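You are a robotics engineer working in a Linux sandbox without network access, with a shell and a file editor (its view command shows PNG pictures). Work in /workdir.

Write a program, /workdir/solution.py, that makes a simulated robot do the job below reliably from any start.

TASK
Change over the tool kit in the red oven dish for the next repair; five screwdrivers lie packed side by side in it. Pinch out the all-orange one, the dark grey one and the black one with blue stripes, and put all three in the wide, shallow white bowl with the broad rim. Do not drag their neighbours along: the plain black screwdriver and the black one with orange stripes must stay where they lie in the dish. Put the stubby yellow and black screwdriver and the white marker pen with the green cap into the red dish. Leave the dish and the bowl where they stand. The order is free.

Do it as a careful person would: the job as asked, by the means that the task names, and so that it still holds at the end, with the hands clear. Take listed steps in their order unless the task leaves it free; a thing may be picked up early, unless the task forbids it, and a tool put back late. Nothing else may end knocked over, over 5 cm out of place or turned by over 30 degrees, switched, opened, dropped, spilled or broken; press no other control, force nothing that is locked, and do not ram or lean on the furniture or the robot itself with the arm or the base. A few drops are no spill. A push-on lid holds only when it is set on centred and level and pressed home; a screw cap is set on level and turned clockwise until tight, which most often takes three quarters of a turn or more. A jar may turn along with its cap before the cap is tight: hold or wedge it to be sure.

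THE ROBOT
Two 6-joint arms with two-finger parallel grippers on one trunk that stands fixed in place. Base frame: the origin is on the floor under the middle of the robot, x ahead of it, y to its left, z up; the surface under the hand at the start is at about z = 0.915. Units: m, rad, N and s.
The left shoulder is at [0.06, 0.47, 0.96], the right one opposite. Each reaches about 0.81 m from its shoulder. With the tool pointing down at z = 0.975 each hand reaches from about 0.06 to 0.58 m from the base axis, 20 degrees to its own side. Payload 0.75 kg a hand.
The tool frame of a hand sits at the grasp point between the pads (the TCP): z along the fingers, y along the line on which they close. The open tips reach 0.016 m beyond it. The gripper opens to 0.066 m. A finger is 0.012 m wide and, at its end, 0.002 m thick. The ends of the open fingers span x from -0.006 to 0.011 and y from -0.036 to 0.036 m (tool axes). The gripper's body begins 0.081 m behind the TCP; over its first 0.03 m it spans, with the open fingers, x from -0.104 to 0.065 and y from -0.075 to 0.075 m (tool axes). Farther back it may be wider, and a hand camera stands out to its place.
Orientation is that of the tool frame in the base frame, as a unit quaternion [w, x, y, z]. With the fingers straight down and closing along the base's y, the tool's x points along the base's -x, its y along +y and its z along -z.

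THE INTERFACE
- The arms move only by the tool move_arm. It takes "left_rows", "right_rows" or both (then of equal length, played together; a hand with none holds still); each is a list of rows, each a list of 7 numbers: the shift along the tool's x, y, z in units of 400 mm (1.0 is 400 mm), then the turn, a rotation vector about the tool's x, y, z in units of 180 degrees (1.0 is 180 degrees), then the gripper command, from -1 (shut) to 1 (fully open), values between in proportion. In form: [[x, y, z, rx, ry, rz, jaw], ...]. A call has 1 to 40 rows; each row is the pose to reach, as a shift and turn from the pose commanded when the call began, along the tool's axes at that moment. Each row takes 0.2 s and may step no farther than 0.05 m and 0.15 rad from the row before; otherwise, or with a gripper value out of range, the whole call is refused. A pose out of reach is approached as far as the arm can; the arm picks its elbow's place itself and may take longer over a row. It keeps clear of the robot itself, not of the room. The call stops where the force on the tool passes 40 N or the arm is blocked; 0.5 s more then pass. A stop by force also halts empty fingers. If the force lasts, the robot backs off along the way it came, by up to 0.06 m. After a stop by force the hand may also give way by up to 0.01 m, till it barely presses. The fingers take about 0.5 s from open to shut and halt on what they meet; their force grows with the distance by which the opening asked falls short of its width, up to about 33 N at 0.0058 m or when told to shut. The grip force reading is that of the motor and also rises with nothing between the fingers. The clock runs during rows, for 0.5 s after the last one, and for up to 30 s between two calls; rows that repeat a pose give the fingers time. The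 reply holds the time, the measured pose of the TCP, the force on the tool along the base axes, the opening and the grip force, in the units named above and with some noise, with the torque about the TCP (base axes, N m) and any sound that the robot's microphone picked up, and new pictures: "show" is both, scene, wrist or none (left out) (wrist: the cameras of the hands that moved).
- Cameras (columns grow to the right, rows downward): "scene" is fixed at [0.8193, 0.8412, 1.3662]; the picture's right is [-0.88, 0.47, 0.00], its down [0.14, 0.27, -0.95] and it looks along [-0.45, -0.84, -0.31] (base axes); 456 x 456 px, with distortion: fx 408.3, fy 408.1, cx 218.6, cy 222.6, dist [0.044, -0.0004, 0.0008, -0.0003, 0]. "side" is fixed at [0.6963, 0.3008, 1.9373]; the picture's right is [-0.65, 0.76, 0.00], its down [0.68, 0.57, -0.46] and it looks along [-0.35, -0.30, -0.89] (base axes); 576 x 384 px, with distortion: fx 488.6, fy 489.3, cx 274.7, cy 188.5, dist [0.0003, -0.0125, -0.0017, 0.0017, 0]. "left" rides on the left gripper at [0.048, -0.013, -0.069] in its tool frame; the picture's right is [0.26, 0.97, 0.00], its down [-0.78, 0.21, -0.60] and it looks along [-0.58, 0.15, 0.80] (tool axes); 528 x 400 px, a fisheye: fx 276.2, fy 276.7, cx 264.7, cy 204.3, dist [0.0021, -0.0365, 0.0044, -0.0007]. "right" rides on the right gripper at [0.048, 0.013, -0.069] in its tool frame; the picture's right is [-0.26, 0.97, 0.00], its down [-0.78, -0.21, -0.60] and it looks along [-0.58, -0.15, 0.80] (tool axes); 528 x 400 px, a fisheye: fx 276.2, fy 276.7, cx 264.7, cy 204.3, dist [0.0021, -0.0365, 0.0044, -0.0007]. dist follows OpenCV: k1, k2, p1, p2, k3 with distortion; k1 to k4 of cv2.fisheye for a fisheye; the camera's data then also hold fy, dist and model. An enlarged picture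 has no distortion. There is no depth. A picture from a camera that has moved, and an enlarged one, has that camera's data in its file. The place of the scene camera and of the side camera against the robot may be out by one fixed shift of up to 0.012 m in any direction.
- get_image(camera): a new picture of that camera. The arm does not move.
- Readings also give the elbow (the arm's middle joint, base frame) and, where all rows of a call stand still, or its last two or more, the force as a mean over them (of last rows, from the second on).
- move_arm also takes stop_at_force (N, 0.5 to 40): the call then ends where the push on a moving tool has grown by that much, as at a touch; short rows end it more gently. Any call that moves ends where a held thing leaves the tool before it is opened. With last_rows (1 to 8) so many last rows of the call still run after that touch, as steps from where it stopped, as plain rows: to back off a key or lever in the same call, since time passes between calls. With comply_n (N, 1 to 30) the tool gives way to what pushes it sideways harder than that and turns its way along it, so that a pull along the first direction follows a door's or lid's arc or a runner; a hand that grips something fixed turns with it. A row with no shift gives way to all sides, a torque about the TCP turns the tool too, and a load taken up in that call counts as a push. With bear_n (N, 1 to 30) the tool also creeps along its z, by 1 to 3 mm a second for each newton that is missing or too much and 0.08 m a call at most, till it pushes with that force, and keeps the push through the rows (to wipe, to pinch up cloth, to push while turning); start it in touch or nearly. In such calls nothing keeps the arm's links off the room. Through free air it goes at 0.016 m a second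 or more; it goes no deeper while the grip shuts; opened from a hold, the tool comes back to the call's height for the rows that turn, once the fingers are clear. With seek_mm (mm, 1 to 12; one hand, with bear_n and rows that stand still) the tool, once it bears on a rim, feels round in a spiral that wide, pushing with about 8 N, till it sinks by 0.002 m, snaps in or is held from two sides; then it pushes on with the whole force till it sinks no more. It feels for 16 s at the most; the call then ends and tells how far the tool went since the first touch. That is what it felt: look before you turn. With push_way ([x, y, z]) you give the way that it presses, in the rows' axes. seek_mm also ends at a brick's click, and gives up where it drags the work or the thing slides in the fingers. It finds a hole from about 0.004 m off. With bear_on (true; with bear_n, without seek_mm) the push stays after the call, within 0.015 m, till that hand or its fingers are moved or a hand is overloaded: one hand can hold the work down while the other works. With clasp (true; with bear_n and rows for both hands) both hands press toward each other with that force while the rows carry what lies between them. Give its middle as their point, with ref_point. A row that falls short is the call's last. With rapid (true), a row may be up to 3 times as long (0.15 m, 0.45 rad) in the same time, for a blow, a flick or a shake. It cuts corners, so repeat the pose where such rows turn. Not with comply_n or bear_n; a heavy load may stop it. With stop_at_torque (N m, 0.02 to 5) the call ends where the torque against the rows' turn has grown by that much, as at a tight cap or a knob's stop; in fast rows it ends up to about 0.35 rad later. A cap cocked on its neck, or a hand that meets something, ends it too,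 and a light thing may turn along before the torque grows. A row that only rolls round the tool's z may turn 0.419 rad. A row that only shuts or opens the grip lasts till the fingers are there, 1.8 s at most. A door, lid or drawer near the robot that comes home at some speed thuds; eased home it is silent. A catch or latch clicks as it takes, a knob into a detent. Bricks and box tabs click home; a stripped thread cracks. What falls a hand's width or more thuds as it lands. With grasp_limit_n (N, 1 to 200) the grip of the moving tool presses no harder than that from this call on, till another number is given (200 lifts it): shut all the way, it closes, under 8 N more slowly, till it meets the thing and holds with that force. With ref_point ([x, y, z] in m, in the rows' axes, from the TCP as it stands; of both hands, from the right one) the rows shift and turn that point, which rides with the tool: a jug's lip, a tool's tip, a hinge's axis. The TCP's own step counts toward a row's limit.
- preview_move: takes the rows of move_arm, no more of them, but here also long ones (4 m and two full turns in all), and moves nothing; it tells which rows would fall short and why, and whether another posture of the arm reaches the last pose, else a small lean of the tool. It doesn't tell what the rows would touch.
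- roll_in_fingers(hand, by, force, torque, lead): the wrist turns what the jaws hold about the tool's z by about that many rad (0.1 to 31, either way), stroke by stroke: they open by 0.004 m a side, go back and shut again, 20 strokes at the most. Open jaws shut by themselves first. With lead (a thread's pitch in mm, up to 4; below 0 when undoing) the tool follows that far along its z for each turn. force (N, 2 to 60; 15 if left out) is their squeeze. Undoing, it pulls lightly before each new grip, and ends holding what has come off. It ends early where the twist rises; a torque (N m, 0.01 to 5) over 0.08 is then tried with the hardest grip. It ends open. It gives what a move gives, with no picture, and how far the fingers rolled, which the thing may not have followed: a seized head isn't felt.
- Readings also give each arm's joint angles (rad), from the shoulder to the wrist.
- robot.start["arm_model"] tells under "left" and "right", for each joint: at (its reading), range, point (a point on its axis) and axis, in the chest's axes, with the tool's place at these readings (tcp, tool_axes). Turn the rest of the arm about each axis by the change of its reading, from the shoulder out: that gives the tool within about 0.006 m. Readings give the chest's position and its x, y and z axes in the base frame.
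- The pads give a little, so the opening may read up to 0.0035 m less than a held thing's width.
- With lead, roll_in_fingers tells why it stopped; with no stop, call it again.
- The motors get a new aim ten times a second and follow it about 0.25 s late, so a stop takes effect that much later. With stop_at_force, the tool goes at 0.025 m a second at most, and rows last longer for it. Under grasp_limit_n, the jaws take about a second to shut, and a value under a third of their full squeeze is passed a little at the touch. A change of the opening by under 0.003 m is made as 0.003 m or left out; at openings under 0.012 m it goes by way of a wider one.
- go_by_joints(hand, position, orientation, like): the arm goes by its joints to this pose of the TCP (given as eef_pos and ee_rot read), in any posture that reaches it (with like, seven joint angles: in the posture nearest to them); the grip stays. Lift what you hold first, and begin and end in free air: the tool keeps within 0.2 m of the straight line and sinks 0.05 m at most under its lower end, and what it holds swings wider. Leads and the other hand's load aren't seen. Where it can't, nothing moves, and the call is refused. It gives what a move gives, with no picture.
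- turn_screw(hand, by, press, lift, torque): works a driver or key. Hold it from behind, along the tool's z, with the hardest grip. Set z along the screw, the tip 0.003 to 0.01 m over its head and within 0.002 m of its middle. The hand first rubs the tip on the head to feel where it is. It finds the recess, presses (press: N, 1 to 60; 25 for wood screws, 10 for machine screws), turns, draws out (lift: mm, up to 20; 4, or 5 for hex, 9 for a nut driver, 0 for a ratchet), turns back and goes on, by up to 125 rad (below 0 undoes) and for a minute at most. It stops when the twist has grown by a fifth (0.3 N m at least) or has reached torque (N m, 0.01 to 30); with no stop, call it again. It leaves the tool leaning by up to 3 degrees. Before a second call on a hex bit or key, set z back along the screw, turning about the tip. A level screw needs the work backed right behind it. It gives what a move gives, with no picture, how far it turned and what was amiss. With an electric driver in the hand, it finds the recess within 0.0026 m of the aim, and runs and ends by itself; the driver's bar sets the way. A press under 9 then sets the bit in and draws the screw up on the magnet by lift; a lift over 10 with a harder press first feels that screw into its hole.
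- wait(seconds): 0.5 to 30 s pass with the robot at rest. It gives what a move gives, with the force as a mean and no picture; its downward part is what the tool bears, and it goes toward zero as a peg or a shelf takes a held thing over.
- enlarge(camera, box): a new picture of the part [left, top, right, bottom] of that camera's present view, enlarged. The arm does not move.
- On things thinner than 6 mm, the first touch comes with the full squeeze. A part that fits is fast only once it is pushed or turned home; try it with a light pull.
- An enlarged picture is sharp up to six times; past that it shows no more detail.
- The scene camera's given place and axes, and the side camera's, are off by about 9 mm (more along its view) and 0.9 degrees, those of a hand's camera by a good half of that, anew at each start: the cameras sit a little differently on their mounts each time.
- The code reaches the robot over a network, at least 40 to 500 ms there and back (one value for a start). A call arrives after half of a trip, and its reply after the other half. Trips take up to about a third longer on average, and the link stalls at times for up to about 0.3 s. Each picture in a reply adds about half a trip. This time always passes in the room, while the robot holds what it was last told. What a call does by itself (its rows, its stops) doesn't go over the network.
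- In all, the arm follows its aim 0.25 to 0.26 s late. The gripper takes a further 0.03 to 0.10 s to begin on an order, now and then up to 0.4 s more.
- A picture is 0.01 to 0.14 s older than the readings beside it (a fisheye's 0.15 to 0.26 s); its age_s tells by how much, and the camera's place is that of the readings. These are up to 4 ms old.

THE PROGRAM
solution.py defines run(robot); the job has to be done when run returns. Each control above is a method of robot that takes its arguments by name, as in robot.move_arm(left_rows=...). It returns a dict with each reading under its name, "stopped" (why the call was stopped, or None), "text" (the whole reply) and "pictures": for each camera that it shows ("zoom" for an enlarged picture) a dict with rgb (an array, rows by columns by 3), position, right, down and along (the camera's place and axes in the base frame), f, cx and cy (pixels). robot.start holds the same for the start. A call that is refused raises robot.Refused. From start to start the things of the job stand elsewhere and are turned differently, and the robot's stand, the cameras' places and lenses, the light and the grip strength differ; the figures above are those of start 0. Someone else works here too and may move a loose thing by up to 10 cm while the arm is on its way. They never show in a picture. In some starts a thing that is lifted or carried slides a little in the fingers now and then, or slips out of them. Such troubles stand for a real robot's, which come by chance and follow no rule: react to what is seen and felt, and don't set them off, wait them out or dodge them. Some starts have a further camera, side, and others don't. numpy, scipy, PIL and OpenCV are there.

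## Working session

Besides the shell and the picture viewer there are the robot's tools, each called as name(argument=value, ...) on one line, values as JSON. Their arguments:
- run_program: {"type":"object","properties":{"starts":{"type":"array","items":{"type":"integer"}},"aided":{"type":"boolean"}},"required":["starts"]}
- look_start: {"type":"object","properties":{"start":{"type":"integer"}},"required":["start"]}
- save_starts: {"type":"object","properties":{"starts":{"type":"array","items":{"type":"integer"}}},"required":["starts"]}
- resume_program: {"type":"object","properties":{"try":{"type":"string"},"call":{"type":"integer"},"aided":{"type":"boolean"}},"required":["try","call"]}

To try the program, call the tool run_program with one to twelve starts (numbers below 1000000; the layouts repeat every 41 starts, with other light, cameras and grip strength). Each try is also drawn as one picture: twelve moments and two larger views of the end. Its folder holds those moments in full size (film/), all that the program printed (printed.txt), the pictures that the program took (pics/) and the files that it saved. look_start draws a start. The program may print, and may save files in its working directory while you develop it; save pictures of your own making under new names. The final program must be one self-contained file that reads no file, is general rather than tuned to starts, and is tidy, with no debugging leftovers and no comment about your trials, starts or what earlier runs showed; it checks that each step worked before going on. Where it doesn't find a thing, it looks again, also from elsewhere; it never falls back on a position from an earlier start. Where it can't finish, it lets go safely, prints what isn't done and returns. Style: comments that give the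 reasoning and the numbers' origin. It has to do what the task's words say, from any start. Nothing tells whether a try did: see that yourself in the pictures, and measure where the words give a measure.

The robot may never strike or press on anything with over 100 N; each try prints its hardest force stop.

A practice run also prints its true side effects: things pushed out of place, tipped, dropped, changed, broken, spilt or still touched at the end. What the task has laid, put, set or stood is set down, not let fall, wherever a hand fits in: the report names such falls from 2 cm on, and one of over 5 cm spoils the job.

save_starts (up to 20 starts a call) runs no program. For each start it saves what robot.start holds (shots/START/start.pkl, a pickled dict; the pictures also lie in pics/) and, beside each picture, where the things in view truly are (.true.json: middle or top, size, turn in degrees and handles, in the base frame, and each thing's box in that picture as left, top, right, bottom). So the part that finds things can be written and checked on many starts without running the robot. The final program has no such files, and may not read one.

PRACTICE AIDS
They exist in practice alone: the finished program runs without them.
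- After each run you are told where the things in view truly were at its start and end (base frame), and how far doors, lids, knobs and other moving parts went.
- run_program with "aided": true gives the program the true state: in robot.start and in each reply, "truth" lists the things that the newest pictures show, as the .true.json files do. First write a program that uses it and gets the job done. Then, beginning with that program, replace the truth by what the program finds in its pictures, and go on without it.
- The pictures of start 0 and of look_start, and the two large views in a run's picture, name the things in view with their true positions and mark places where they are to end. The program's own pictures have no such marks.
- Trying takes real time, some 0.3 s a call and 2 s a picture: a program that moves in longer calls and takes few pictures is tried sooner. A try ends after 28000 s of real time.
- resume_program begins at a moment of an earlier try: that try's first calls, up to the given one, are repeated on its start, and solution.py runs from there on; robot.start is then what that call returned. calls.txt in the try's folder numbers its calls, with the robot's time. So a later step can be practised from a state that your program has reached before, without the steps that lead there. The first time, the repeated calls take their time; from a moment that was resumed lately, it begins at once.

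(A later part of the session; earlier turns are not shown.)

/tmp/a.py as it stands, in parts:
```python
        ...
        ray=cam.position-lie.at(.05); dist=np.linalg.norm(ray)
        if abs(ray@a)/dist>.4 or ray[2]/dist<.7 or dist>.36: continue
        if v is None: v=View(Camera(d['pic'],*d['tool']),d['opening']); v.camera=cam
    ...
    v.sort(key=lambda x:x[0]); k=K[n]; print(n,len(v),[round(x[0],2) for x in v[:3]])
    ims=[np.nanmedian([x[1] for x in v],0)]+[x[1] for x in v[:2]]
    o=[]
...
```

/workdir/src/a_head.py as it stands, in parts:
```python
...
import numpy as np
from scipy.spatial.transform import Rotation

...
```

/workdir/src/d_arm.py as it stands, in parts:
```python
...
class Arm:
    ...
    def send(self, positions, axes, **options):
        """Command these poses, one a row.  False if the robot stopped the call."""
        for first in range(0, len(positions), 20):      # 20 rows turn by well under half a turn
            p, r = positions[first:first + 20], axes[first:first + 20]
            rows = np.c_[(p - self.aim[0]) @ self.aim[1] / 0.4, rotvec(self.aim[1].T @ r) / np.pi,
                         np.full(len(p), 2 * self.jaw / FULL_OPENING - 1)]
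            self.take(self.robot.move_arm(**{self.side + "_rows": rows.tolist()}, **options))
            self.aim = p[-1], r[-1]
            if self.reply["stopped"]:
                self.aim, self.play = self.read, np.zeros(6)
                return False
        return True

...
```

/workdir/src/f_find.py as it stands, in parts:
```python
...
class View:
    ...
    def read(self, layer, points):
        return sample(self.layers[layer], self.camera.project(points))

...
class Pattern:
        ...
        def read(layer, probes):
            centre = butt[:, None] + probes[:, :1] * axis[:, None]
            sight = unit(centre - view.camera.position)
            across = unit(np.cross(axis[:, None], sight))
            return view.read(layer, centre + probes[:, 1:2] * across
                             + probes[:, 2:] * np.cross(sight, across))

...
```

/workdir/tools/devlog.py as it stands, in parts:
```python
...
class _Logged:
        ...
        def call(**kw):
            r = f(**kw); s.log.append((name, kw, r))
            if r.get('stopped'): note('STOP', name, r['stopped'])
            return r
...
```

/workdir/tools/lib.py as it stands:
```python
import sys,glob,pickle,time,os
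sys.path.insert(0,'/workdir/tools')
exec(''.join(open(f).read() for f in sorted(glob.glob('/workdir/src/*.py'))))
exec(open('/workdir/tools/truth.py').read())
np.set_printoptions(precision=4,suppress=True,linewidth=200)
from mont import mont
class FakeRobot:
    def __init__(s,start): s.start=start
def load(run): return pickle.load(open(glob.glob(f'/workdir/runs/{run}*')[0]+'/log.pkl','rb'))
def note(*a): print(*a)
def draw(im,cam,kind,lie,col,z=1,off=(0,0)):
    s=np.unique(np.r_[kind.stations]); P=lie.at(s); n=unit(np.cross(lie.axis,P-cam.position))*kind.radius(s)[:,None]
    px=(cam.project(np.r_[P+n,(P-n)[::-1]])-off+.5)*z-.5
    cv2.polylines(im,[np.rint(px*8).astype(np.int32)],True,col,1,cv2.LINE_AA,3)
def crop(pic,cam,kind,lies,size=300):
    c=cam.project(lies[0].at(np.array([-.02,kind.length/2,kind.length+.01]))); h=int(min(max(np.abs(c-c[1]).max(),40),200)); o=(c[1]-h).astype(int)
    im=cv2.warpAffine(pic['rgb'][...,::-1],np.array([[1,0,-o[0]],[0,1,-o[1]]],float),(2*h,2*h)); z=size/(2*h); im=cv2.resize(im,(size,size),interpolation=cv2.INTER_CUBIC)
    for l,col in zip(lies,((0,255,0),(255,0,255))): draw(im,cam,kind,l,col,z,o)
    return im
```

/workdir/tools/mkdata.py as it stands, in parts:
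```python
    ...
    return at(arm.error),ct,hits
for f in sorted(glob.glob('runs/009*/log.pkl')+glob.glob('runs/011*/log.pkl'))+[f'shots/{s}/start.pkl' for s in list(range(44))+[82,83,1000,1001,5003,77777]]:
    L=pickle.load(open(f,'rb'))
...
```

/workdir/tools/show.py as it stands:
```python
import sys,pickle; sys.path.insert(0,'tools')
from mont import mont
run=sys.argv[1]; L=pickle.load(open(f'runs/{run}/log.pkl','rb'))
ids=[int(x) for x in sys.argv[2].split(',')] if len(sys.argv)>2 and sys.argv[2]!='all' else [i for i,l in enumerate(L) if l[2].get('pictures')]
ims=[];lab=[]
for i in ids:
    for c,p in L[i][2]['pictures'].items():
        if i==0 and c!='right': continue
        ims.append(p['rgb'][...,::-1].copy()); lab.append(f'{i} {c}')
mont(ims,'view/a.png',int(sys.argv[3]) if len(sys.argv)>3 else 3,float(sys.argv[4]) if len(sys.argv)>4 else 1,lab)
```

run_program(starts=[34,40,22,83,9,26,30,37,11,18,23,14], aided=true)

```text
start 34: the program ran to its end; ended at 5 s after 3 calls; force stops 0; side effects: none; picture: runs/012_start34/film.png
truly, at the start (base frame, m): grey cross-head screwdriver middle [0.432, -0.07, 0.936], turned -90.0 degrees; pasta bowl middle [0.697, -0.106, 0.937], turned 73.0 degrees; black and blue cross-head screwdriver middle [0.5, -0.08, 0.937], turned -90.0 degrees; orange flat screwdriver middle [0.397, -0.065, 0.935], turned -90.0 degrees; stubby screwdriver middle [0.604, -0.322, 0.931], turned -120.0 degrees; oven dish middle [0.43, -0.08, 0.945], turned -90.0 degrees; marker pen middle [0.47, 0.207, 0.924], turned 41.0 degrees; plain black flat screwdriver middle [0.362, -0.07, 0.936], turned -90.0 degrees; black and orange flat screwdriver middle [0.466, -0.078, 0.935], turned -90.0 degrees; long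 cross-head screwdriver middle [0.578, 0.563, 0.928], turned -87.0 degrees; probe thermometer middle [0.625, 0.555, 0.923], turned -90.0 degrees
truly, at the end (base frame, m): grey cross-head screwdriver middle [0.432, -0.07, 0.936], turned -90.0 degrees; pasta bowl middle [0.697, -0.106, 0.937], turned 73.0 degrees; black and blue cross-head screwdriver middle [0.5, -0.08, 0.937], turned -90.0 degrees; orange flat screwdriver middle [0.397, -0.065, 0.935], turned -90.0 degrees; stubby screwdriver middle [0.604, -0.322, 0.931], turned -120.0 degrees; oven dish middle [0.43, -0.08, 0.945], turned -90.0 degrees; marker pen middle [0.47, 0.207, 0.924], turned 41.0 degrees; plain black flat screwdriver middle [0.362, -0.07, 0.936], turned -90.0 degrees; black and orange flat screwdriver middle [0.466, -0.078, 0.935], turned -90.0 degrees; long cross-head screwdriver middle [0.578, 0.563, 0.928], turned -87.0 degrees; probe thermometer middle [0.625, 0.555, 0.923], turned -90.0 degrees
CRASH ~~~~~~~~~~~^^^^^^^^^^^^^^^^^^^^^^^^^^^^^^^^^^^^^^^^^^^^^^^^^^^
  File "solution.py", line 901, in call
    r = f(**kw); s.log.append((name, kw, r))
           ~~~~~~~~~~~~^^
Refused: row 1 steps farther than a row can; nothing moved

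start 40: the program ran to its end; ended at 29 s after 19 calls; force stops 0; side effects: none; picture: runs/012_start40/film.png
truly, at the start (base frame, m): grey cross-head screwdriver middle [0.382, -0.02, 0.936], turned -90.0 degrees; pasta bowl middle [0.648, -0.038, 0.937], turned 101.0 degrees; black and blue cross-head screwdriver middle [0.45, -0.03, 0.937], turned -90.0 degrees; orange flat screwdriver middle [0.347, -0.015, 0.935], turned -90.0 degrees; stubby screwdriver middle [0.558, -0.24, 0.931], turned -126.0 degrees; oven dish middle [0.38, -0.03, 0.945], turned -90.0 degrees; marker pen middle [0.449, 0.349, 0.924], turned 84.0 degrees; plain black flat screwdriver middle [0.312, -0.02, 0.936], turned -90.0 degrees; black and orange flat screwdriver middle [0.416, -0.028, 0.935], turned -90.0 degrees; multimeter dial middle [0.579, 0.27, 0.95], turned to -60.0 degrees (shut -60.0, open 60.0); red probe middle [0.589, 0.195, 0.921], turned -180.0 degrees; multimeter middle [0.6, 0.27, 0.93], turned -90.0 degrees
truly, at the end (base frame, m): grey cross-head screwdriver middle [0.382, -0.02, 0.936], turned -90.0 degrees; pasta bowl middle [0.648, -0.038, 0.937], turned 101.0 degrees; black and blue cross-head screwdriver middle [0.45, -0.03, 0.937], turned -90.0 degrees; orange flat screwdriver middle [0.347, -0.015, 0.935], turned -90.0 degrees; stubby screwdriver middle [0.558, -0.24, 0.931], turned -126.0 degrees; oven dish middle [0.38, -0.03, 0.945], turned -90.0 degrees; marker pen middle [0.449, 0.349, 0.924], turned 84.0 degrees; plain black flat screwdriver middle [0.312, -0.02, 0.936], turned -90.0 degrees; black and orange flat screwdriver middle [0.416, -0.028, 0.935], turned -90.0 degrees; multimeter dial middle [0.579,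 0.27, 0.95], turned to -60.0 degrees (shut -60.0, open 60.0); red probe middle [0.589, 0.195, 0.921], turned -180.0 degrees; multimeter middle [0.6, 0.27, 0.93], turned -90.0 degrees; black probe middle [0.589, 0.345, 0.921], turned 180.0 degrees
truly, parts that move: multimeter dial turns from -60 (shut) to 60 (open) degrees: -60 at the start, -60 to -60 on the way, -60 at the end

start 22: the program ran to its end; ended at 4 s after 3 calls; force stops 0; side effects: none; picture: runs/012_start22/film.png
truly, at the start (base frame, m): grey cross-head screwdriver middle [0.432, -0.07, 0.936], turned -90.0 degrees; pasta bowl middle [0.67, -0.111, 0.937], turned 88.0 degrees; black and blue cross-head screwdriver middle [0.5, -0.08, 0.937], turned -90.0 degrees; orange flat screwdriver middle [0.397, -0.065, 0.935], turned -90.0 degrees; stubby screwdriver middle [0.663, -0.286, 0.931], turned 39.0 degrees; oven dish middle [0.43, -0.08, 0.945], turned -90.0 degrees; marker pen middle [0.35, 0.281, 0.924], turned 10.0 degrees; plain black flat screwdriver middle [0.362, -0.07, 0.936], turned -90.0 degrees; black and orange flat screwdriver middle [0.466, -0.078, 0.935], turned -90.0 degrees; multimeter dial middle [0.629, 0.22, 0.95], turned to -60.0 degrees (shut -60.0, open 60.0); red probe middle [0.639, 0.145, 0.921], turned -180.0 degrees
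truly, at the end (base frame, m): grey cross-head screwdriver middle [0.432, -0.07, 0.936], turned -90.0 degrees; pasta bowl middle [0.67, -0.111, 0.937], turned 88.0 degrees; black and blue cross-head screwdriver middle [0.5, -0.08, 0.937], turned -90.0 degrees; orange flat screwdriver middle [0.397, -0.065, 0.935], turned -90.0 degrees; stubby screwdriver middle [0.663, -0.286, 0.931], turned 39.0 degrees; oven dish middle [0.43, -0.08, 0.945], turned -90.0 degrees; marker pen middle [0.35, 0.281, 0.924], turned 10.0 degrees; plain black flat screwdriver middle [0.362, -0.07, 0.936], turned -90.0 degrees; black and orange flat screwdriver middle [0.466, -0.078, 0.935], turned -90.0 degrees; multimeter dial middle [0.629, 0.22, 0.95], turned to -60.0 degrees (shut -60.0, open 60.0); red probe middle [0.639, 0.145, 0.921], turned -180.0 degrees
truly, parts that move: multimeter dial turns from -60 (shut) to 60 (open) degrees: -60 at the start, -60 to -60 on the way, -60 at the end
CRASH ~~~~~~~~~~~^^^^^^^^^^^^^^^^^^^^^^^^^^^^^^^^^^^^^^^^^^^^^^^^^^^
  File "solution.py", line 901, in call
    r = f(**kw); s.log.append((name, kw, r))
           ~~~~~~~~~~~~^^
Refused: row 1 steps farther than a row can; nothing moved

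start 83: the program ran to its end; ended at 5 s after 3 calls; force stops 0; side effects: none; picture: runs/012_start83/film.png
truly, at the start (base frame, m): grey cross-head screwdriver middle [0.382, -0.02, 0.936], turned -90.0 degrees; pasta bowl middle [0.62, -0.03, 0.937], turned -90.0 degrees; black and blue cross-head screwdriver middle [0.45, -0.03, 0.937], turned -90.0 degrees; orange flat screwdriver middle [0.347, -0.015, 0.935], turned -90.0 degrees; stubby screwdriver middle [0.547, -0.272, 0.931], turned -163.0 degrees; oven dish middle [0.38, -0.03, 0.945], turned -90.0 degrees; marker pen middle [0.377, 0.315, 0.924], turned 47.0 degrees; plain black flat screwdriver middle [0.312, -0.02, 0.936], turned -90.0 degrees; black and orange flat screwdriver middle [0.416, -0.028, 0.935], turned -90.0 degrees; multimeter dial middle [0.579, 0.27, 0.95], turned to -60.0 degrees (shut -60.0, open 60.0); red probe middle [0.589, 0.195, 0.921], turned -180.0 degrees; multimeter middle [0.6, 0.27, 0.93], turned -90.0 degrees; centre right drawer middle [0.437, -0.191, 0.752], slid to 0.0 (shut 0.0, open 0.42)
truly, at the end (base frame, m): grey cross-head screwdriver middle [0.382, -0.02, 0.936], turned -90.0 degrees; pasta bowl middle [0.62, -0.03, 0.937], turned -90.0 degrees; black and blue cross-head screwdriver middle [0.45, -0.03, 0.937], turned -90.0 degrees; orange flat screwdriver middle [0.347, -0.015, 0.935], turned -90.0 degrees; stubby screwdriver middle [0.547, -0.272, 0.931], turned -163.0 degrees; oven dish middle [0.38, -0.03, 0.945], turned -90.0 degrees; marker pen middle [0.377, 0.315, 0.924], turned 47.0 degrees; plain black flat screwdriver middle [0.312, -0.02, 0.936], turned -90.0 degrees; black and orange flat screwdriver middle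 [0.416, -0.028, 0.935], turned -90.0 degrees; multimeter dial middle [0.579, 0.27, 0.95], turned to -60.0 degrees (shut -60.0, open 60.0); red probe middle [0.589, 0.195, 0.921], turned -180.0 degrees; multimeter middle [0.6, 0.27, 0.93], turned -90.0 degrees
truly, parts that move: multimeter dial turns from -60 (shut) to 60 (open) degrees: -60 at the start, -60 to -60 on the way, -60 at the end; centre right drawer slides from 0 (shut) to 420 (open) mm: 0 at the start, 0 to 0 on the way, 0 at the end
CRASH ~~~~~~~~~~~^^^^^^^^^^^^^^^^^^^^^^^^^^^^^^^^^^^^^^^^^^^^^^^^^^^
  File "solution.py", line 901, in call
    r = f(**kw); s.log.append((name, kw, r))
           ~~~~~~~~~~~~^^
Refused: row 2 steps farther than a row can; nothing moved

start 9: the program ran to its end; ended at 29 s after 19 calls; force stops 0; side effects: none; picture: runs/012_start9/film.png
truly, at the start (base frame, m): grey cross-head screwdriver middle [0.382, -0.02, 0.936], turned -90.0 degrees; pasta bowl middle [0.62, -0.03, 0.937], turned -90.0 degrees; black and blue cross-head screwdriver middle [0.45, -0.03, 0.937], turned -90.0 degrees; orange flat screwdriver middle [0.347, -0.015, 0.935], turned -90.0 degrees; stubby screwdriver middle [0.618, -0.214, 0.931], turned -171.0 degrees; oven dish middle [0.38, -0.03, 0.945], turned -90.0 degrees; marker pen middle [0.33, 0.249, 0.924], turned 106.0 degrees; plain black flat screwdriver middle [0.312, -0.02, 0.936], turned -90.0 degrees; black and orange flat screwdriver middle [0.416, -0.028, 0.935], turned -90.0 degrees; multimeter dial middle [0.579, 0.27, 0.95], turned to -60.0 degrees (shut -60.0, open 60.0); red probe middle [0.589, 0.195, 0.921], turned -180.0 degrees; multimeter middle [0.6, 0.27, 0.93], turned -90.0 degrees
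truly, at the end (base frame, m): grey cross-head screwdriver middle [0.382, -0.02, 0.936], turned -90.0 degrees; pasta bowl middle [0.62, -0.03, 0.937], turned -90.0 degrees; black and blue cross-head screwdriver middle [0.45, -0.03, 0.937], turned -90.0 degrees; orange flat screwdriver middle [0.347, -0.015, 0.935], turned -90.0 degrees; stubby screwdriver middle [0.618, -0.214, 0.931], turned -171.0 degrees; oven dish middle [0.38, -0.03, 0.945], turned -90.0 degrees; marker pen middle [0.33, 0.249, 0.924], turned 106.0 degrees; plain black flat screwdriver middle [0.312, -0.02, 0.936], turned -90.0 degrees; black and orange flat screwdriver middle [0.416, -0.028, 0.935], turned -90.0 degrees; multimeter dial middle [0.579, 0.27, 0.95], turned to -60.0 degrees (shut -60.0, open 60.0); red probe middle [0.589, 0.195, 0.921], turned -180.0 degrees; multimeter middle [0.6, 0.27, 0.93], turned -90.0 degrees; black probe middle [0.589, 0.345, 0.921], turned 180.0 degrees
truly, parts that move: multimeter dial turns from -60 (shut) to 60 (open) degrees: -60 at the start, -60 to -60 on the way, -60 at the end; centre right drawer slides from 0 (shut) to 420 (open) mm: 0 at the start, 0 to 0 on the way, 0 at the end

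start 26: the program ran to its end; ended at 38 s after 19 calls; force stops 0; side effects: none; picture: runs/012_start26/film.png
truly, at the start (base frame, m): grey cross-head screwdriver middle [0.382, 0.08, 0.936], turned -90.0 degrees; pasta bowl middle [0.685, 0.071, 0.937], turned 4.0 degrees; black and blue cross-head screwdriver middle [0.45, 0.07, 0.937], turned -90.0 degrees; orange flat screwdriver middle [0.347, 0.085, 0.935], turned -90.0 degrees; stubby screwdriver middle [0.615, -0.138, 0.931], turned 144.0 degrees; oven dish middle [0.38, 0.07, 0.945], turned -90.0 degrees; marker pen middle [0.393, 0.405, 0.924], turned 165.0 degrees; plain black flat screwdriver middle [0.312, 0.08, 0.936], turned -90.0 degrees; black and orange flat screwdriver middle [0.416, 0.072, 0.935], turned -90.0 degrees; multimeter dial middle [0.579, 0.37, 0.95], turned to -60.0 degrees (shut -60.0, open 60.0); red probe middle [0.589, 0.295, 0.921], turned -180.0 degrees; beach towel middle [0.393, -0.698, 0.878], its own corners [[0.208, -0.113, 0.871], [0.209, -1.04, 0.552], [0.548, -1.206, 0.836], [0.865, -0.353, 0.918]], 70% lying open; multimeter middle [0.6, 0.37, 0.93], turned -90.0 degrees; black probe middle [0.589, 0.445, 0.921], turned 180.0 degrees
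truly, at the end (base frame, m): grey cross-head screwdriver middle [0.382, 0.08, 0.936], turned -90.0 degrees; pasta bowl middle [0.685, 0.071, 0.937], turned 4.0 degrees; black and blue cross-head screwdriver middle [0.45, 0.07, 0.937], turned -90.0 degrees; orange flat screwdriver middle [0.347, 0.085, 0.935], turned -90.0 degrees; stubby screwdriver middle [0.615, -0.138, 0.931], turned 144.0 degrees; oven dish middle [0.38, 0.07, 0.945], turned -90.0 degrees; marker pen middle [0.393, 0.405, 0.924], turned 165.0 degrees; plain black flat screwdriver middle [0.312, 0.08, 0.936], turned -90.0 degrees; black and orange flat screwdriver middle [0.416, 0.072, 0.935], turned -90.0 degrees; beach towel middle [0.393, -0.698, 0.878], its own corners [[0.208, -0.113, 0.871], [0.209, -1.04, 0.552], [0.548, -1.206, 0.836], [0.865, -0.353, 0.918]], 70% lying open; red probe middle [0.589, 0.295, 0.921], turned -180.0 degrees; multimeter dial middle [0.579, 0.37, 0.95], turned to -60.0 degrees (shut -60.0, open 60.0); multimeter middle [0.6, 0.37, 0.93], turned -90.0 degrees
truly, parts that move: multimeter dial turns from -60 (shut) to 60 (open) degrees: -60 at the start, -60 to -60 on the way, -60 at the end

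start 30: the program ran to its end; ended at 36 s after 19 calls; force stops 0; side effects: none; picture: runs/012_start30/film.png
truly, at the start (base frame, m): grey cross-head screwdriver middle [0.382, 0.08, 0.936], turned -90.0 degrees; pasta bowl middle [0.653, 0.051, 0.937], turned 93.0 degrees; black and blue cross-head screwdriver middle [0.45, 0.07, 0.937], turned -90.0 degrees; orange flat screwdriver middle [0.347, 0.085, 0.935], turned -90.0 degrees; stubby screwdriver middle [0.576, -0.163, 0.931], turned -8.0 degrees; oven dish middle [0.38, 0.07, 0.945], turned -90.0 degrees; marker pen middle [0.288, 0.35, 0.924], turned 41.0 degrees; plain black flat screwdriver middle [0.312, 0.08, 0.936], turned -90.0 degrees; black and orange flat screwdriver middle [0.416, 0.072, 0.935], turned -90.0 degrees; beach towel middle [0.393, -0.698, 0.878], its own corners [[0.208, -0.113, 0.871], [0.209, -1.04, 0.552], [0.548, -1.206, 0.836], [0.865, -0.353, 0.918]], 70% lying open; multimeter dial middle [0.579, 0.37, 0.95], turned to -60.0 degrees (shut -60.0, open 60.0); red probe middle [0.589, 0.295, 0.921], turned -180.0 degrees; multimeter middle [0.6, 0.37, 0.93], turned -90.0 degrees
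truly, at the end (base frame, m): grey cross-head screwdriver middle [0.382, 0.08, 0.936], turned -90.0 degrees; pasta bowl middle [0.653, 0.051, 0.937], turned 93.0 degrees; black and blue cross-head screwdriver middle [0.45, 0.07, 0.937], turned -90.0 degrees; orange flat screwdriver middle [0.347, 0.085, 0.935], turned -90.0 degrees; stubby screwdriver middle [0.576, -0.163, 0.931], turned -8.0 degrees; oven dish middle [0.38, 0.07, 0.945], turned -90.0 degrees; marker pen middle [0.288, 0.35, 0.924], turned 41.0 degrees; plain black flat screwdriver middle [0.312, 0.08, 0.936], turned -90.0 degrees; black and orange flat screwdriver middle [0.416, 0.072, 0.935], turned -90.0 degrees; beach towel middle [0.393, -0.698, 0.878], its own corners [[0.208, -0.113, 0.871], [0.209, -1.04, 0.552], [0.548, -1.206, 0.836], [0.865, -0.353, 0.918]], 70% lying open; red probe middle [0.589, 0.295, 0.921], turned -180.0 degrees; multimeter dial middle [0.579, 0.37, 0.95], turned to -60.0 degrees (shut -60.0, open 60.0); multimeter middle [0.6, 0.37, 0.93], turned -90.0 degrees
truly, parts that move: multimeter dial turns from -60 (shut) to 60 (open) degrees: -60 at the start, -60 to -60 on the way, -60 at the end; centre right drawer slides from 0 (shut) to 420 (open) mm: 0 at the start, 0 to 0 on the way, 0 at the end

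start 37: the program ran to its end; ended at 4 s after 3 calls; force stops 0; side effects: none; picture: runs/012_start37/film.png
truly, at the start (base frame, m): grey cross-head screwdriver middle [0.482, -0.12, 0.936], turned -90.0 degrees; pasta bowl middle [0.72, -0.13, 0.937], turned -90.0 degrees; black and blue cross-head screwdriver middle [0.55, -0.13, 0.937], turned -90.0 degrees; orange flat screwdriver middle [0.447, -0.115, 0.935], turned -90.0 degrees; stubby screwdriver middle [0.772, -0.293, 0.931], turned 155.0 degrees; oven dish middle [0.48, -0.13, 0.945], turned -90.0 degrees; marker pen middle [0.412, 0.203, 0.924], turned 147.0 degrees; plain black flat screwdriver middle [0.412, -0.12, 0.936], turned -90.0 degrees; black and orange flat screwdriver middle [0.516, -0.128, 0.935], turned -90.0 degrees
truly, at the end (base frame, m): grey cross-head screwdriver middle [0.482, -0.12, 0.936], turned -90.0 degrees; pasta bowl middle [0.72, -0.13, 0.937], turned -90.0 degrees; black and blue cross-head screwdriver middle [0.55, -0.13, 0.937], turned -90.0 degrees; orange flat screwdriver middle [0.447, -0.115, 0.935], turned -90.0 degrees; stubby screwdriver middle [0.772, -0.293, 0.931], turned 155.0 degrees; oven dish middle [0.48, -0.13, 0.945], turned -90.0 degrees; marker pen middle [0.412, 0.203, 0.924], turned 147.0 degrees; plain black flat screwdriver middle [0.412, -0.12, 0.936], turned -90.0 degrees; black and orange flat screwdriver middle [0.516, -0.128, 0.935], turned -90.0 degrees
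CRASH ~~~~~~~~~~~^^^^^^^^^^^^^^^^^^^^^^^^^^^^^^^^^^^^^^^^^^^^^^^^^^^
  File "solution.py", line 901, in call
    r = f(**kw); s.log.append((name, kw, r))
           ~~~~~~~~~~~~^^
Refused: row 2 steps farther than a row can; nothing moved

start 11: the program ran to its end; ended at 5 s after 3 calls; force stops 0; side effects: none; picture: runs/012_start11/film.png
truly, at the start (base frame, m): grey cross-head screwdriver middle [0.432, -0.07, 0.936], turned -90.0 degrees; pasta bowl middle [0.67, -0.08, 0.937], turned -90.0 degrees; black and blue cross-head screwdriver middle [0.5, -0.08, 0.937], turned -90.0 degrees; orange flat screwdriver middle [0.397, -0.065, 0.935], turned -90.0 degrees; stubby screwdriver middle [0.635, -0.269, 0.931], turned 6.0 degrees; oven dish middle [0.43, -0.08, 0.945], turned -90.0 degrees; marker pen middle [0.325, 0.181, 0.924], turned -50.0 degrees; plain black flat screwdriver middle [0.362, -0.07, 0.936], turned -90.0 degrees; black and orange flat screwdriver middle [0.466, -0.078, 0.935], turned -90.0 degrees; multimeter dial middle [0.629, 0.22, 0.95], turned to -60.0 degrees (shut -60.0, open 60.0); red probe middle [0.639, 0.145, 0.921], turned -180.0 degrees
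truly, at the end (base frame, m): grey cross-head screwdriver middle [0.432, -0.07, 0.936], turned -90.0 degrees; pasta bowl middle [0.67, -0.08, 0.937], turned -90.0 degrees; black and blue cross-head screwdriver middle [0.5, -0.08, 0.937], turned -90.0 degrees; orange flat screwdriver middle [0.397, -0.065, 0.935], turned -90.0 degrees; stubby screwdriver middle [0.635, -0.269, 0.931], turned 6.0 degrees; oven dish middle [0.43, -0.08, 0.945], turned -90.0 degrees; marker pen middle [0.325, 0.181, 0.924], turned -50.0 degrees; plain black flat screwdriver middle [0.362, -0.07, 0.936], turned -90.0 degrees; black and orange flat screwdriver middle [0.466, -0.078, 0.935], turned -90.0 degrees; multimeter dial middle [0.629, 0.22, 0.95], turned to -60.0 degrees (shut -60.0, open 60.0); red probe middle [0.639, 0.145, 0.921], turned -180.0 degrees
truly, parts that move: multimeter dial turns from -60 (shut) to 60 (open) degrees: -60 at the start, -60 to -60 on the way, -60 at the end
CRASH ~~~~~~~~~~~^^^^^^^^^^^^^^^^^^^^^^^^^^^^^^^^^^^^^^^^^^^^^^^^^^^
  File "solution.py", line 901, in call
    r = f(**kw); s.log.append((name, kw, r))
           ~~~~~~~~~~~~^^
Refused: row 1 steps farther than a row can; nothing moved

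start 18: the program ran to its end; ended at 4 s after 3 calls; force stops 0; side effects: none; picture: runs/012_start18/film.png
truly, at the start (base frame, m): grey cross-head screwdriver middle [0.432, -0.07, 0.936], turned -90.0 degrees; pasta bowl middle [0.67, -0.08, 0.937], turned -90.0 degrees; black and blue cross-head screwdriver middle [0.5, -0.08, 0.937], turned -90.0 degrees; orange flat screwdriver middle [0.397, -0.065, 0.935], turned -90.0 degrees; stubby screwdriver middle [0.662, -0.228, 0.931], turned -7.0 degrees; oven dish middle [0.43, -0.08, 0.945], turned -90.0 degrees; marker pen middle [0.411, 0.3, 0.924], turned -83.0 degrees; plain black flat screwdriver middle [0.362, -0.07, 0.936], turned -90.0 degrees; black and orange flat screwdriver middle [0.466, -0.078, 0.935], turned -90.0 degrees; multimeter dial middle [0.629, 0.22, 0.95], turned to -60.0 degrees (shut -60.0, open 60.0); centre right drawer middle [0.487, -0.241, 0.752], slid to 0.0 (shut 0.0, open 0.42)
truly, at the end (base frame, m): grey cross-head screwdriver middle [0.432, -0.07, 0.936], turned -90.0 degrees; pasta bowl middle [0.67, -0.08, 0.937], turned -90.0 degrees; black and blue cross-head screwdriver middle [0.5, -0.08, 0.937], turned -90.0 degrees; orange flat screwdriver middle [0.397, -0.065, 0.935], turned -90.0 degrees; stubby screwdriver middle [0.662, -0.228, 0.931], turned -7.0 degrees; oven dish middle [0.43, -0.08, 0.945], turned -90.0 degrees; marker pen middle [0.411, 0.3, 0.924], turned -83.0 degrees; plain black flat screwdriver middle [0.362, -0.07, 0.936], turned -90.0 degrees; black and orange flat screwdriver middle [0.466, -0.078, 0.935], turned -90.0 degrees; multimeter dial middle [0.629, 0.22, 0.95], turned to -60.0 degrees (shut -60.0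, open 60.0)
truly, parts that move: multimeter dial turns from -60 (shut) to 60 (open) degrees: -60 at the start, -60 to -60 on the way, -60 at the end; centre right drawer slides from 0 (shut) to 420 (open) mm: 0 at the start, 0 to 0 on the way, 0 at the end
CRASH ~~~~~~~~~~~^^^^^^^^^^^^^^^^^^^^^^^^^^^^^^^^^^^^^^^^^^^^^^^^^^^
  File "solution.py", line 901, in call
    r = f(**kw); s.log.append((name, kw, r))
           ~~~~~~~~~~~~^^
Refused: row 1 steps farther than a row can; nothing moved

start 23: the program ran to its end; ended at 13 s after 9 calls; force stops 0; side effects: none; picture: runs/012_start23/film.png
truly, at the start (base frame, m): grey cross-head screwdriver middle [0.432, -0.17, 0.936], turned -90.0 degrees; pasta bowl middle [0.701, -0.185, 0.937], turned -178.0 degrees; black and blue cross-head screwdriver middle [0.5, -0.18, 0.937], turned -90.0 degrees; orange flat screwdriver middle [0.397, -0.165, 0.935], turned -90.0 degrees; stubby screwdriver middle [0.64, -0.353, 0.931], turned -169.0 degrees; oven dish middle [0.43, -0.18, 0.945], turned -90.0 degrees; marker pen middle [0.422, 0.111, 0.924], turned -148.0 degrees; plain black flat screwdriver middle [0.362, -0.17, 0.936], turned -90.0 degrees; black and orange flat screwdriver middle [0.466, -0.178, 0.935], turned -90.0 degrees; long cross-head screwdriver middle [0.578, 0.463, 0.928], turned -87.0 degrees; probe thermometer middle [0.625, 0.455, 0.923], turned -90.0 degrees; outer right drawer middle [0.487, 0.505, 0.752], slid to 0.0 (shut 0.0, open 0.42)
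truly, at the end (base frame, m): grey cross-head screwdriver middle [0.432, -0.17, 0.936], turned -90.0 degrees; pasta bowl middle [0.701, -0.185, 0.937], turned -178.0 degrees; black and blue cross-head screwdriver middle [0.5, -0.18, 0.937], turned -90.0 degrees; orange flat screwdriver middle [0.397, -0.165, 0.935], turned -90.0 degrees; stubby screwdriver middle [0.64, -0.353, 0.931], turned -169.0 degrees; oven dish middle [0.43, -0.18, 0.945], turned -90.0 degrees; marker pen middle [0.422, 0.111, 0.924], turned -148.0 degrees; black and orange flat screwdriver middle [0.466, -0.178, 0.935], turned -90.0 degrees; plain black flat screwdriver middle [0.362, -0.17, 0.936], turned -90.0 degrees; red probe middle [0.639, 0.045, 0.921], turned -180.0 degrees; red test lead middle [0.767, 0.016, 0.917]; long cross-head screwdriver middle [0.578, 0.463, 0.928], turned -87.0 degrees; multimeter dial middle [0.629, 0.12, 0.95], turned to -60.0 degrees (shut -60.0, open 60.0); multimeter middle [0.65, 0.12, 0.93], turned -90.0 degrees; probe thermometer middle [0.625, 0.455, 0.923], turned -90.0 degrees; outer right drawer middle [0.487, 0.505, 0.752], slid to 0.0 (shut 0.0, open 0.42)
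truly, parts that move: outer right drawer slides from 0 (shut) to 420 (open) mm: 0 at the start, 0 to 0 on the way, 0 at the end; multimeter dial turns from -60 (shut) to 60 (open) degrees: -60 at the start, -60 to -60 on the way, -60 at the end
CRASH ~~~~~~~~~~~^^^^^^^^^^^^^^^^^^^^^^^^^^^^^^^^^^^^^^^^^^^^^^^^^^^
  File "solution.py", line 901, in call
    r = f(**kw); s.log.append((name, kw, r))
           ~~~~~~~~~~~~^^
Refused: row 1 steps farther than a row can; nothing moved

start 14: the program ran to its end; ended at 15 s after 9 calls; force stops 0; side effects: none; picture: runs/012_start14/film.png
truly, at the start (base frame, m): grey cross-head screwdriver middle [0.432, -0.12, 0.936], turned -90.0 degrees; pasta bowl middle [0.693, -0.153, 0.937], turned -170.0 degrees; black and blue cross-head screwdriver middle [0.5, -0.13, 0.937], turned -90.0 degrees; orange flat screwdriver middle [0.397, -0.115, 0.935], turned -90.0 degrees; stubby screwdriver middle [0.687, -0.335, 0.931], turned 158.0 degrees; oven dish middle [0.43, -0.13, 0.945], turned -90.0 degrees; marker pen middle [0.422, 0.191, 0.924], turned 106.0 degrees; plain black flat screwdriver middle [0.362, -0.12, 0.936], turned -90.0 degrees; black and orange flat screwdriver middle [0.466, -0.128, 0.935], turned -90.0 degrees; long cross-head screwdriver middle [0.578, 0.513, 0.928], turned -87.0 degrees; probe thermometer middle [0.625, 0.505, 0.923], turned -90.0 degrees
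truly, at the end (base frame, m): grey cross-head screwdriver middle [0.432, -0.12, 0.936], turned -90.0 degrees; pasta bowl middle [0.693, -0.153, 0.937], turned -170.0 degrees; black and blue cross-head screwdriver middle [0.5, -0.13, 0.937], turned -90.0 degrees; orange flat screwdriver middle [0.397, -0.115, 0.935], turned -90.0 degrees; stubby screwdriver middle [0.687, -0.335, 0.931], turned 158.0 degrees; oven dish middle [0.43, -0.13, 0.945], turned -90.0 degrees; marker pen middle [0.422, 0.191, 0.924], turned 106.0 degrees; black and orange flat screwdriver middle [0.466, -0.128, 0.935], turned -90.0 degrees; plain black flat screwdriver middle [0.362, -0.12, 0.936], turned -90.0 degrees; red probe middle [0.639, 0.095, 0.921], turned -180.0 degrees; long cross-head screwdriver middle [0.578, 0.513, 0.928], turned -87.0 degrees; red test lead middle [0.767, 0.066, 0.917]; multimeter dial middle [0.629, 0.17, 0.95], turned to -60.0 degrees (shut -60.0, open 60.0); probe thermometer middle [0.625, 0.505, 0.923], turned -90.0 degrees; multimeter middle [0.65, 0.17, 0.93], turned -90.0 degrees
truly, parts that move: multimeter dial turns from -60 (shut) to 60 (open) degrees: -60 at the start, -60 to -60 on the way, -60 at the end
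CRASH ~~~~~~~~~~~^^^^^^^^^^^^^^^^^^^^^^^^^^^^^^^^^^^^^^^^^^^^^^^^^^^
  File "solution.py", line 901, in call
    r = f(**kw); s.log.append((name, kw, r))
           ~~~~~~~~~~~~^^
Refused: row 1 steps farther than a row can; nothing moved
```

```bash
cd /workdir && python - <<'E'
s=open('src/d_arm.py').read()
s=s.replace('''        """Command these poses, one a row.  False if the robot stopped the call."""
''','''        """Command these poses, in rows within the robot's limits.  False if it stopped the call."""
        positions = np.r_[[self.aim[0]], positions]
        turns = Rotation.from_matrix(np.r_[[self.aim[1]], axes])
        count = np.maximum(np.linalg.norm(np.diff(positions, axis=0), axis=1) / 0.048,
                           (turns[:-1].inv() * turns[1:]).magnitude() / 0.14).astype(int) + 1
        due, rows = np.r_[0, count.cumsum()], np.arange(1, count.sum() + 1)
        positions, axes = interp1d(due, positions, axis=0)(rows), Slerp(due, turns)(rows).as_matrix()
''')
open('src/d_arm.py','w').write(s)
s=open('src/a_head.py').read()
s=s.replace('from scipy.spatial.transform import Rotation','from scipy.interpolate import interp1d\nfrom scipy.spatial.transform import Rotation, Slerp')
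open('src/a_head.py','w').write(s)
s=open('tools/mkdata.py').read()
s=s.replace("glob.glob('runs/011*/log.pkl')","glob.glob('runs/011*/log.pkl')+glob.glob('runs/012*/log.pkl')")
open('tools/mkdata.py','w').write(s)
E
python tools/mkdata.py; cat runs/012_start40/notes.txt; python tools/show.py 012_start40 2,4,6,8,10,12,15,17,19 3 .9
```

```text
824
  2 right [0.4, -0.05] True [ 0.3419 -0.1218  1.1837] -0.9397 [0.1098] [ 0.0012 -0.0003 -0.0035]
  4 right [ 0.38 -0.03] True [ 0.3398 -0.0853  1.1179] -0.9397 [0.] [-0.0027 -0.0009  0.0021]
  6 right [0.64, -0.05] True [ 0.4994 -0.1518  1.1368] -0.7660 [0.] [ 0.0023 -0.0005 -0.0022]
  8 right [ 0.648 -0.038] True [ 0.5444 -0.1141  1.0832] -0.7660 [0.] [-0.0017  0.0024 -0.0031]
 10 right [0.64, -0.3] True [ 0.5105 -0.338   1.1638] -0.8660 [0.] [ 0.0031 -0.0018  0.0003]
 12 right [0.38, -0.3] True [ 0.3592 -0.311   1.199 ] -0.9962 [0.0376] [-0.0006 -0.0049  0.0008]
 15 left [0.38, 0.3] True [0.3592 0.311  1.199 ] -0.9962 [0.0382] [ 0.0019  0.0002 -0.0022]
 17 left [0.64, 0.3] True [0.5104 0.338  1.1638] -0.8660 [0.] [-0.     -0.0005 -0.0038]
 19 left [0.4, 0.05] True [0.3419 0.1218 1.1837] -0.9397 [0.1088] [-0.0027 -0.0015  0.0047]
 19 cpu 0.1063
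```

View /workdir/view/a.png

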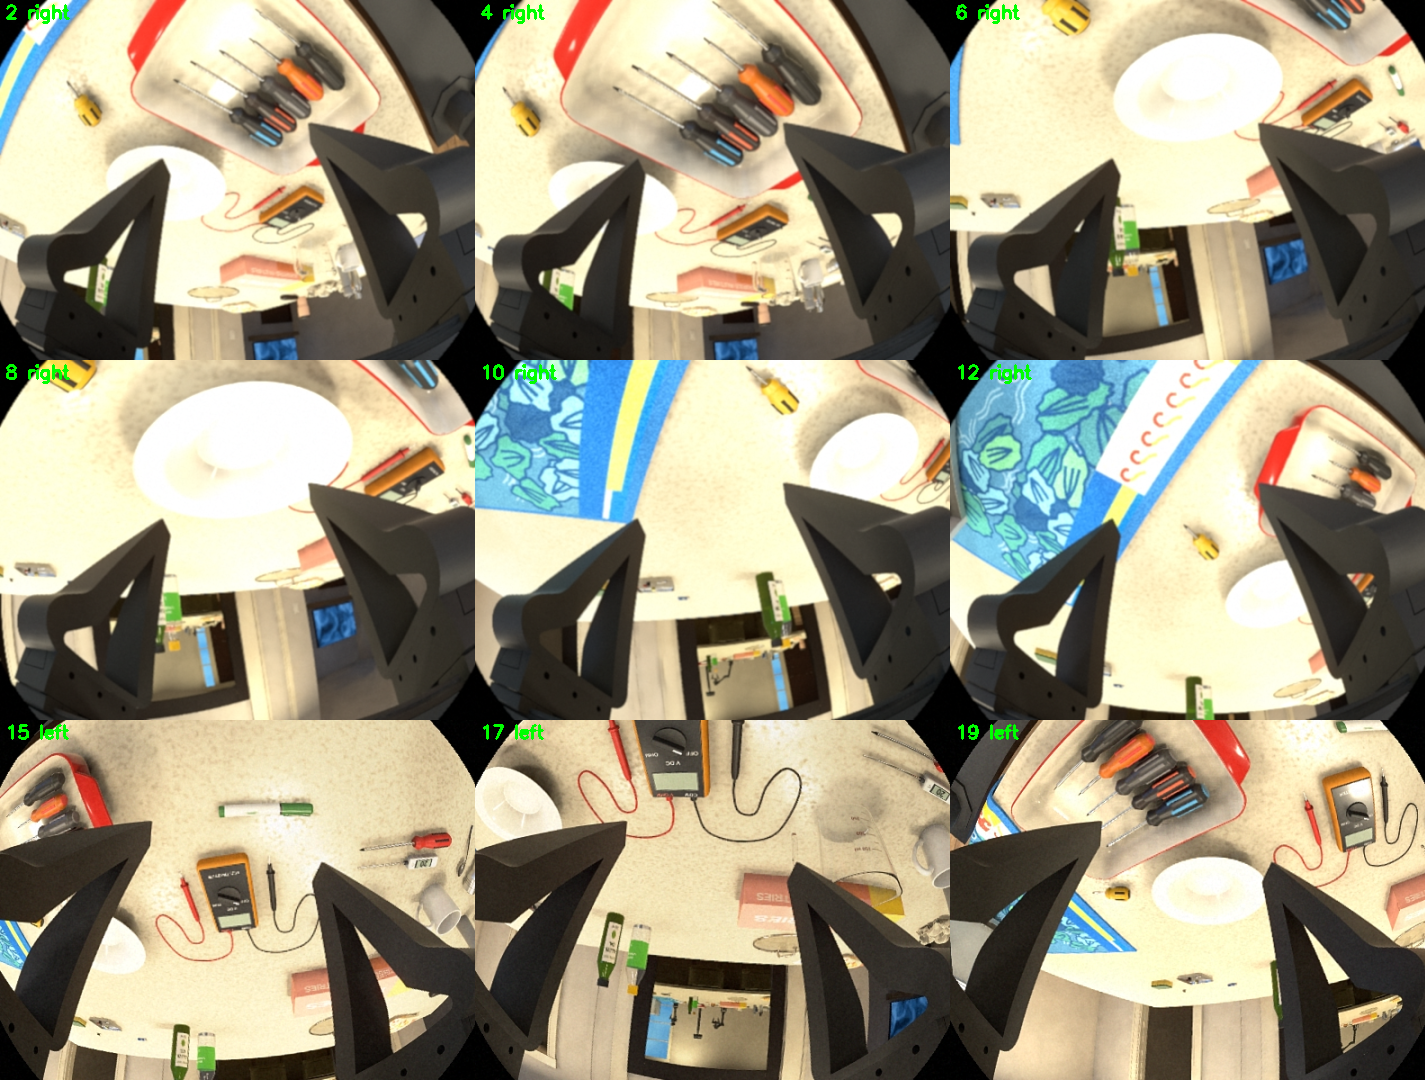

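```bash
cd /workdir && sed -i 's/abs(ray@a)\/dist>.4 /abs(ray@a)\/dist>.5 /; s/sum(d\[.hits.\])<90/sum(d["hits"])<75/' /tmp/a.py && sed -i 's/ims=\[np.nanmedian(\[x\[1\] for x in v\],0)\]+\[x\[1\] for x in v\[:2\]\]/ims=[np.nanmedian([x[1] for x in v],0)]+[x[1] for x in (v*2)[:2]]/' /tmp/a.py && python -W ignore /tmp/a.py
```

```text
blue 7 [np.float64(0.3), np.float64(0.31), np.float64(0.32)]
strip 27 [np.float64(0.19), np.float64(0.2), np.float64(0.2)]
grey 31 [np.float64(0.19), np.float64(0.2), np.float64(0.24)]
orange 73 [np.float64(0.16), np.float64(0.17), np.float64(0.21)]
black 108 [np.float64(0.23), np.float64(0.24), np.float64(0.25)]
stubby 18 [np.float64(0.12), np.float64(0.17), np.float64(0.18)]
pen 26 [np.float64(0.19), np.float64(0.2), np.float64(0.21)]
```

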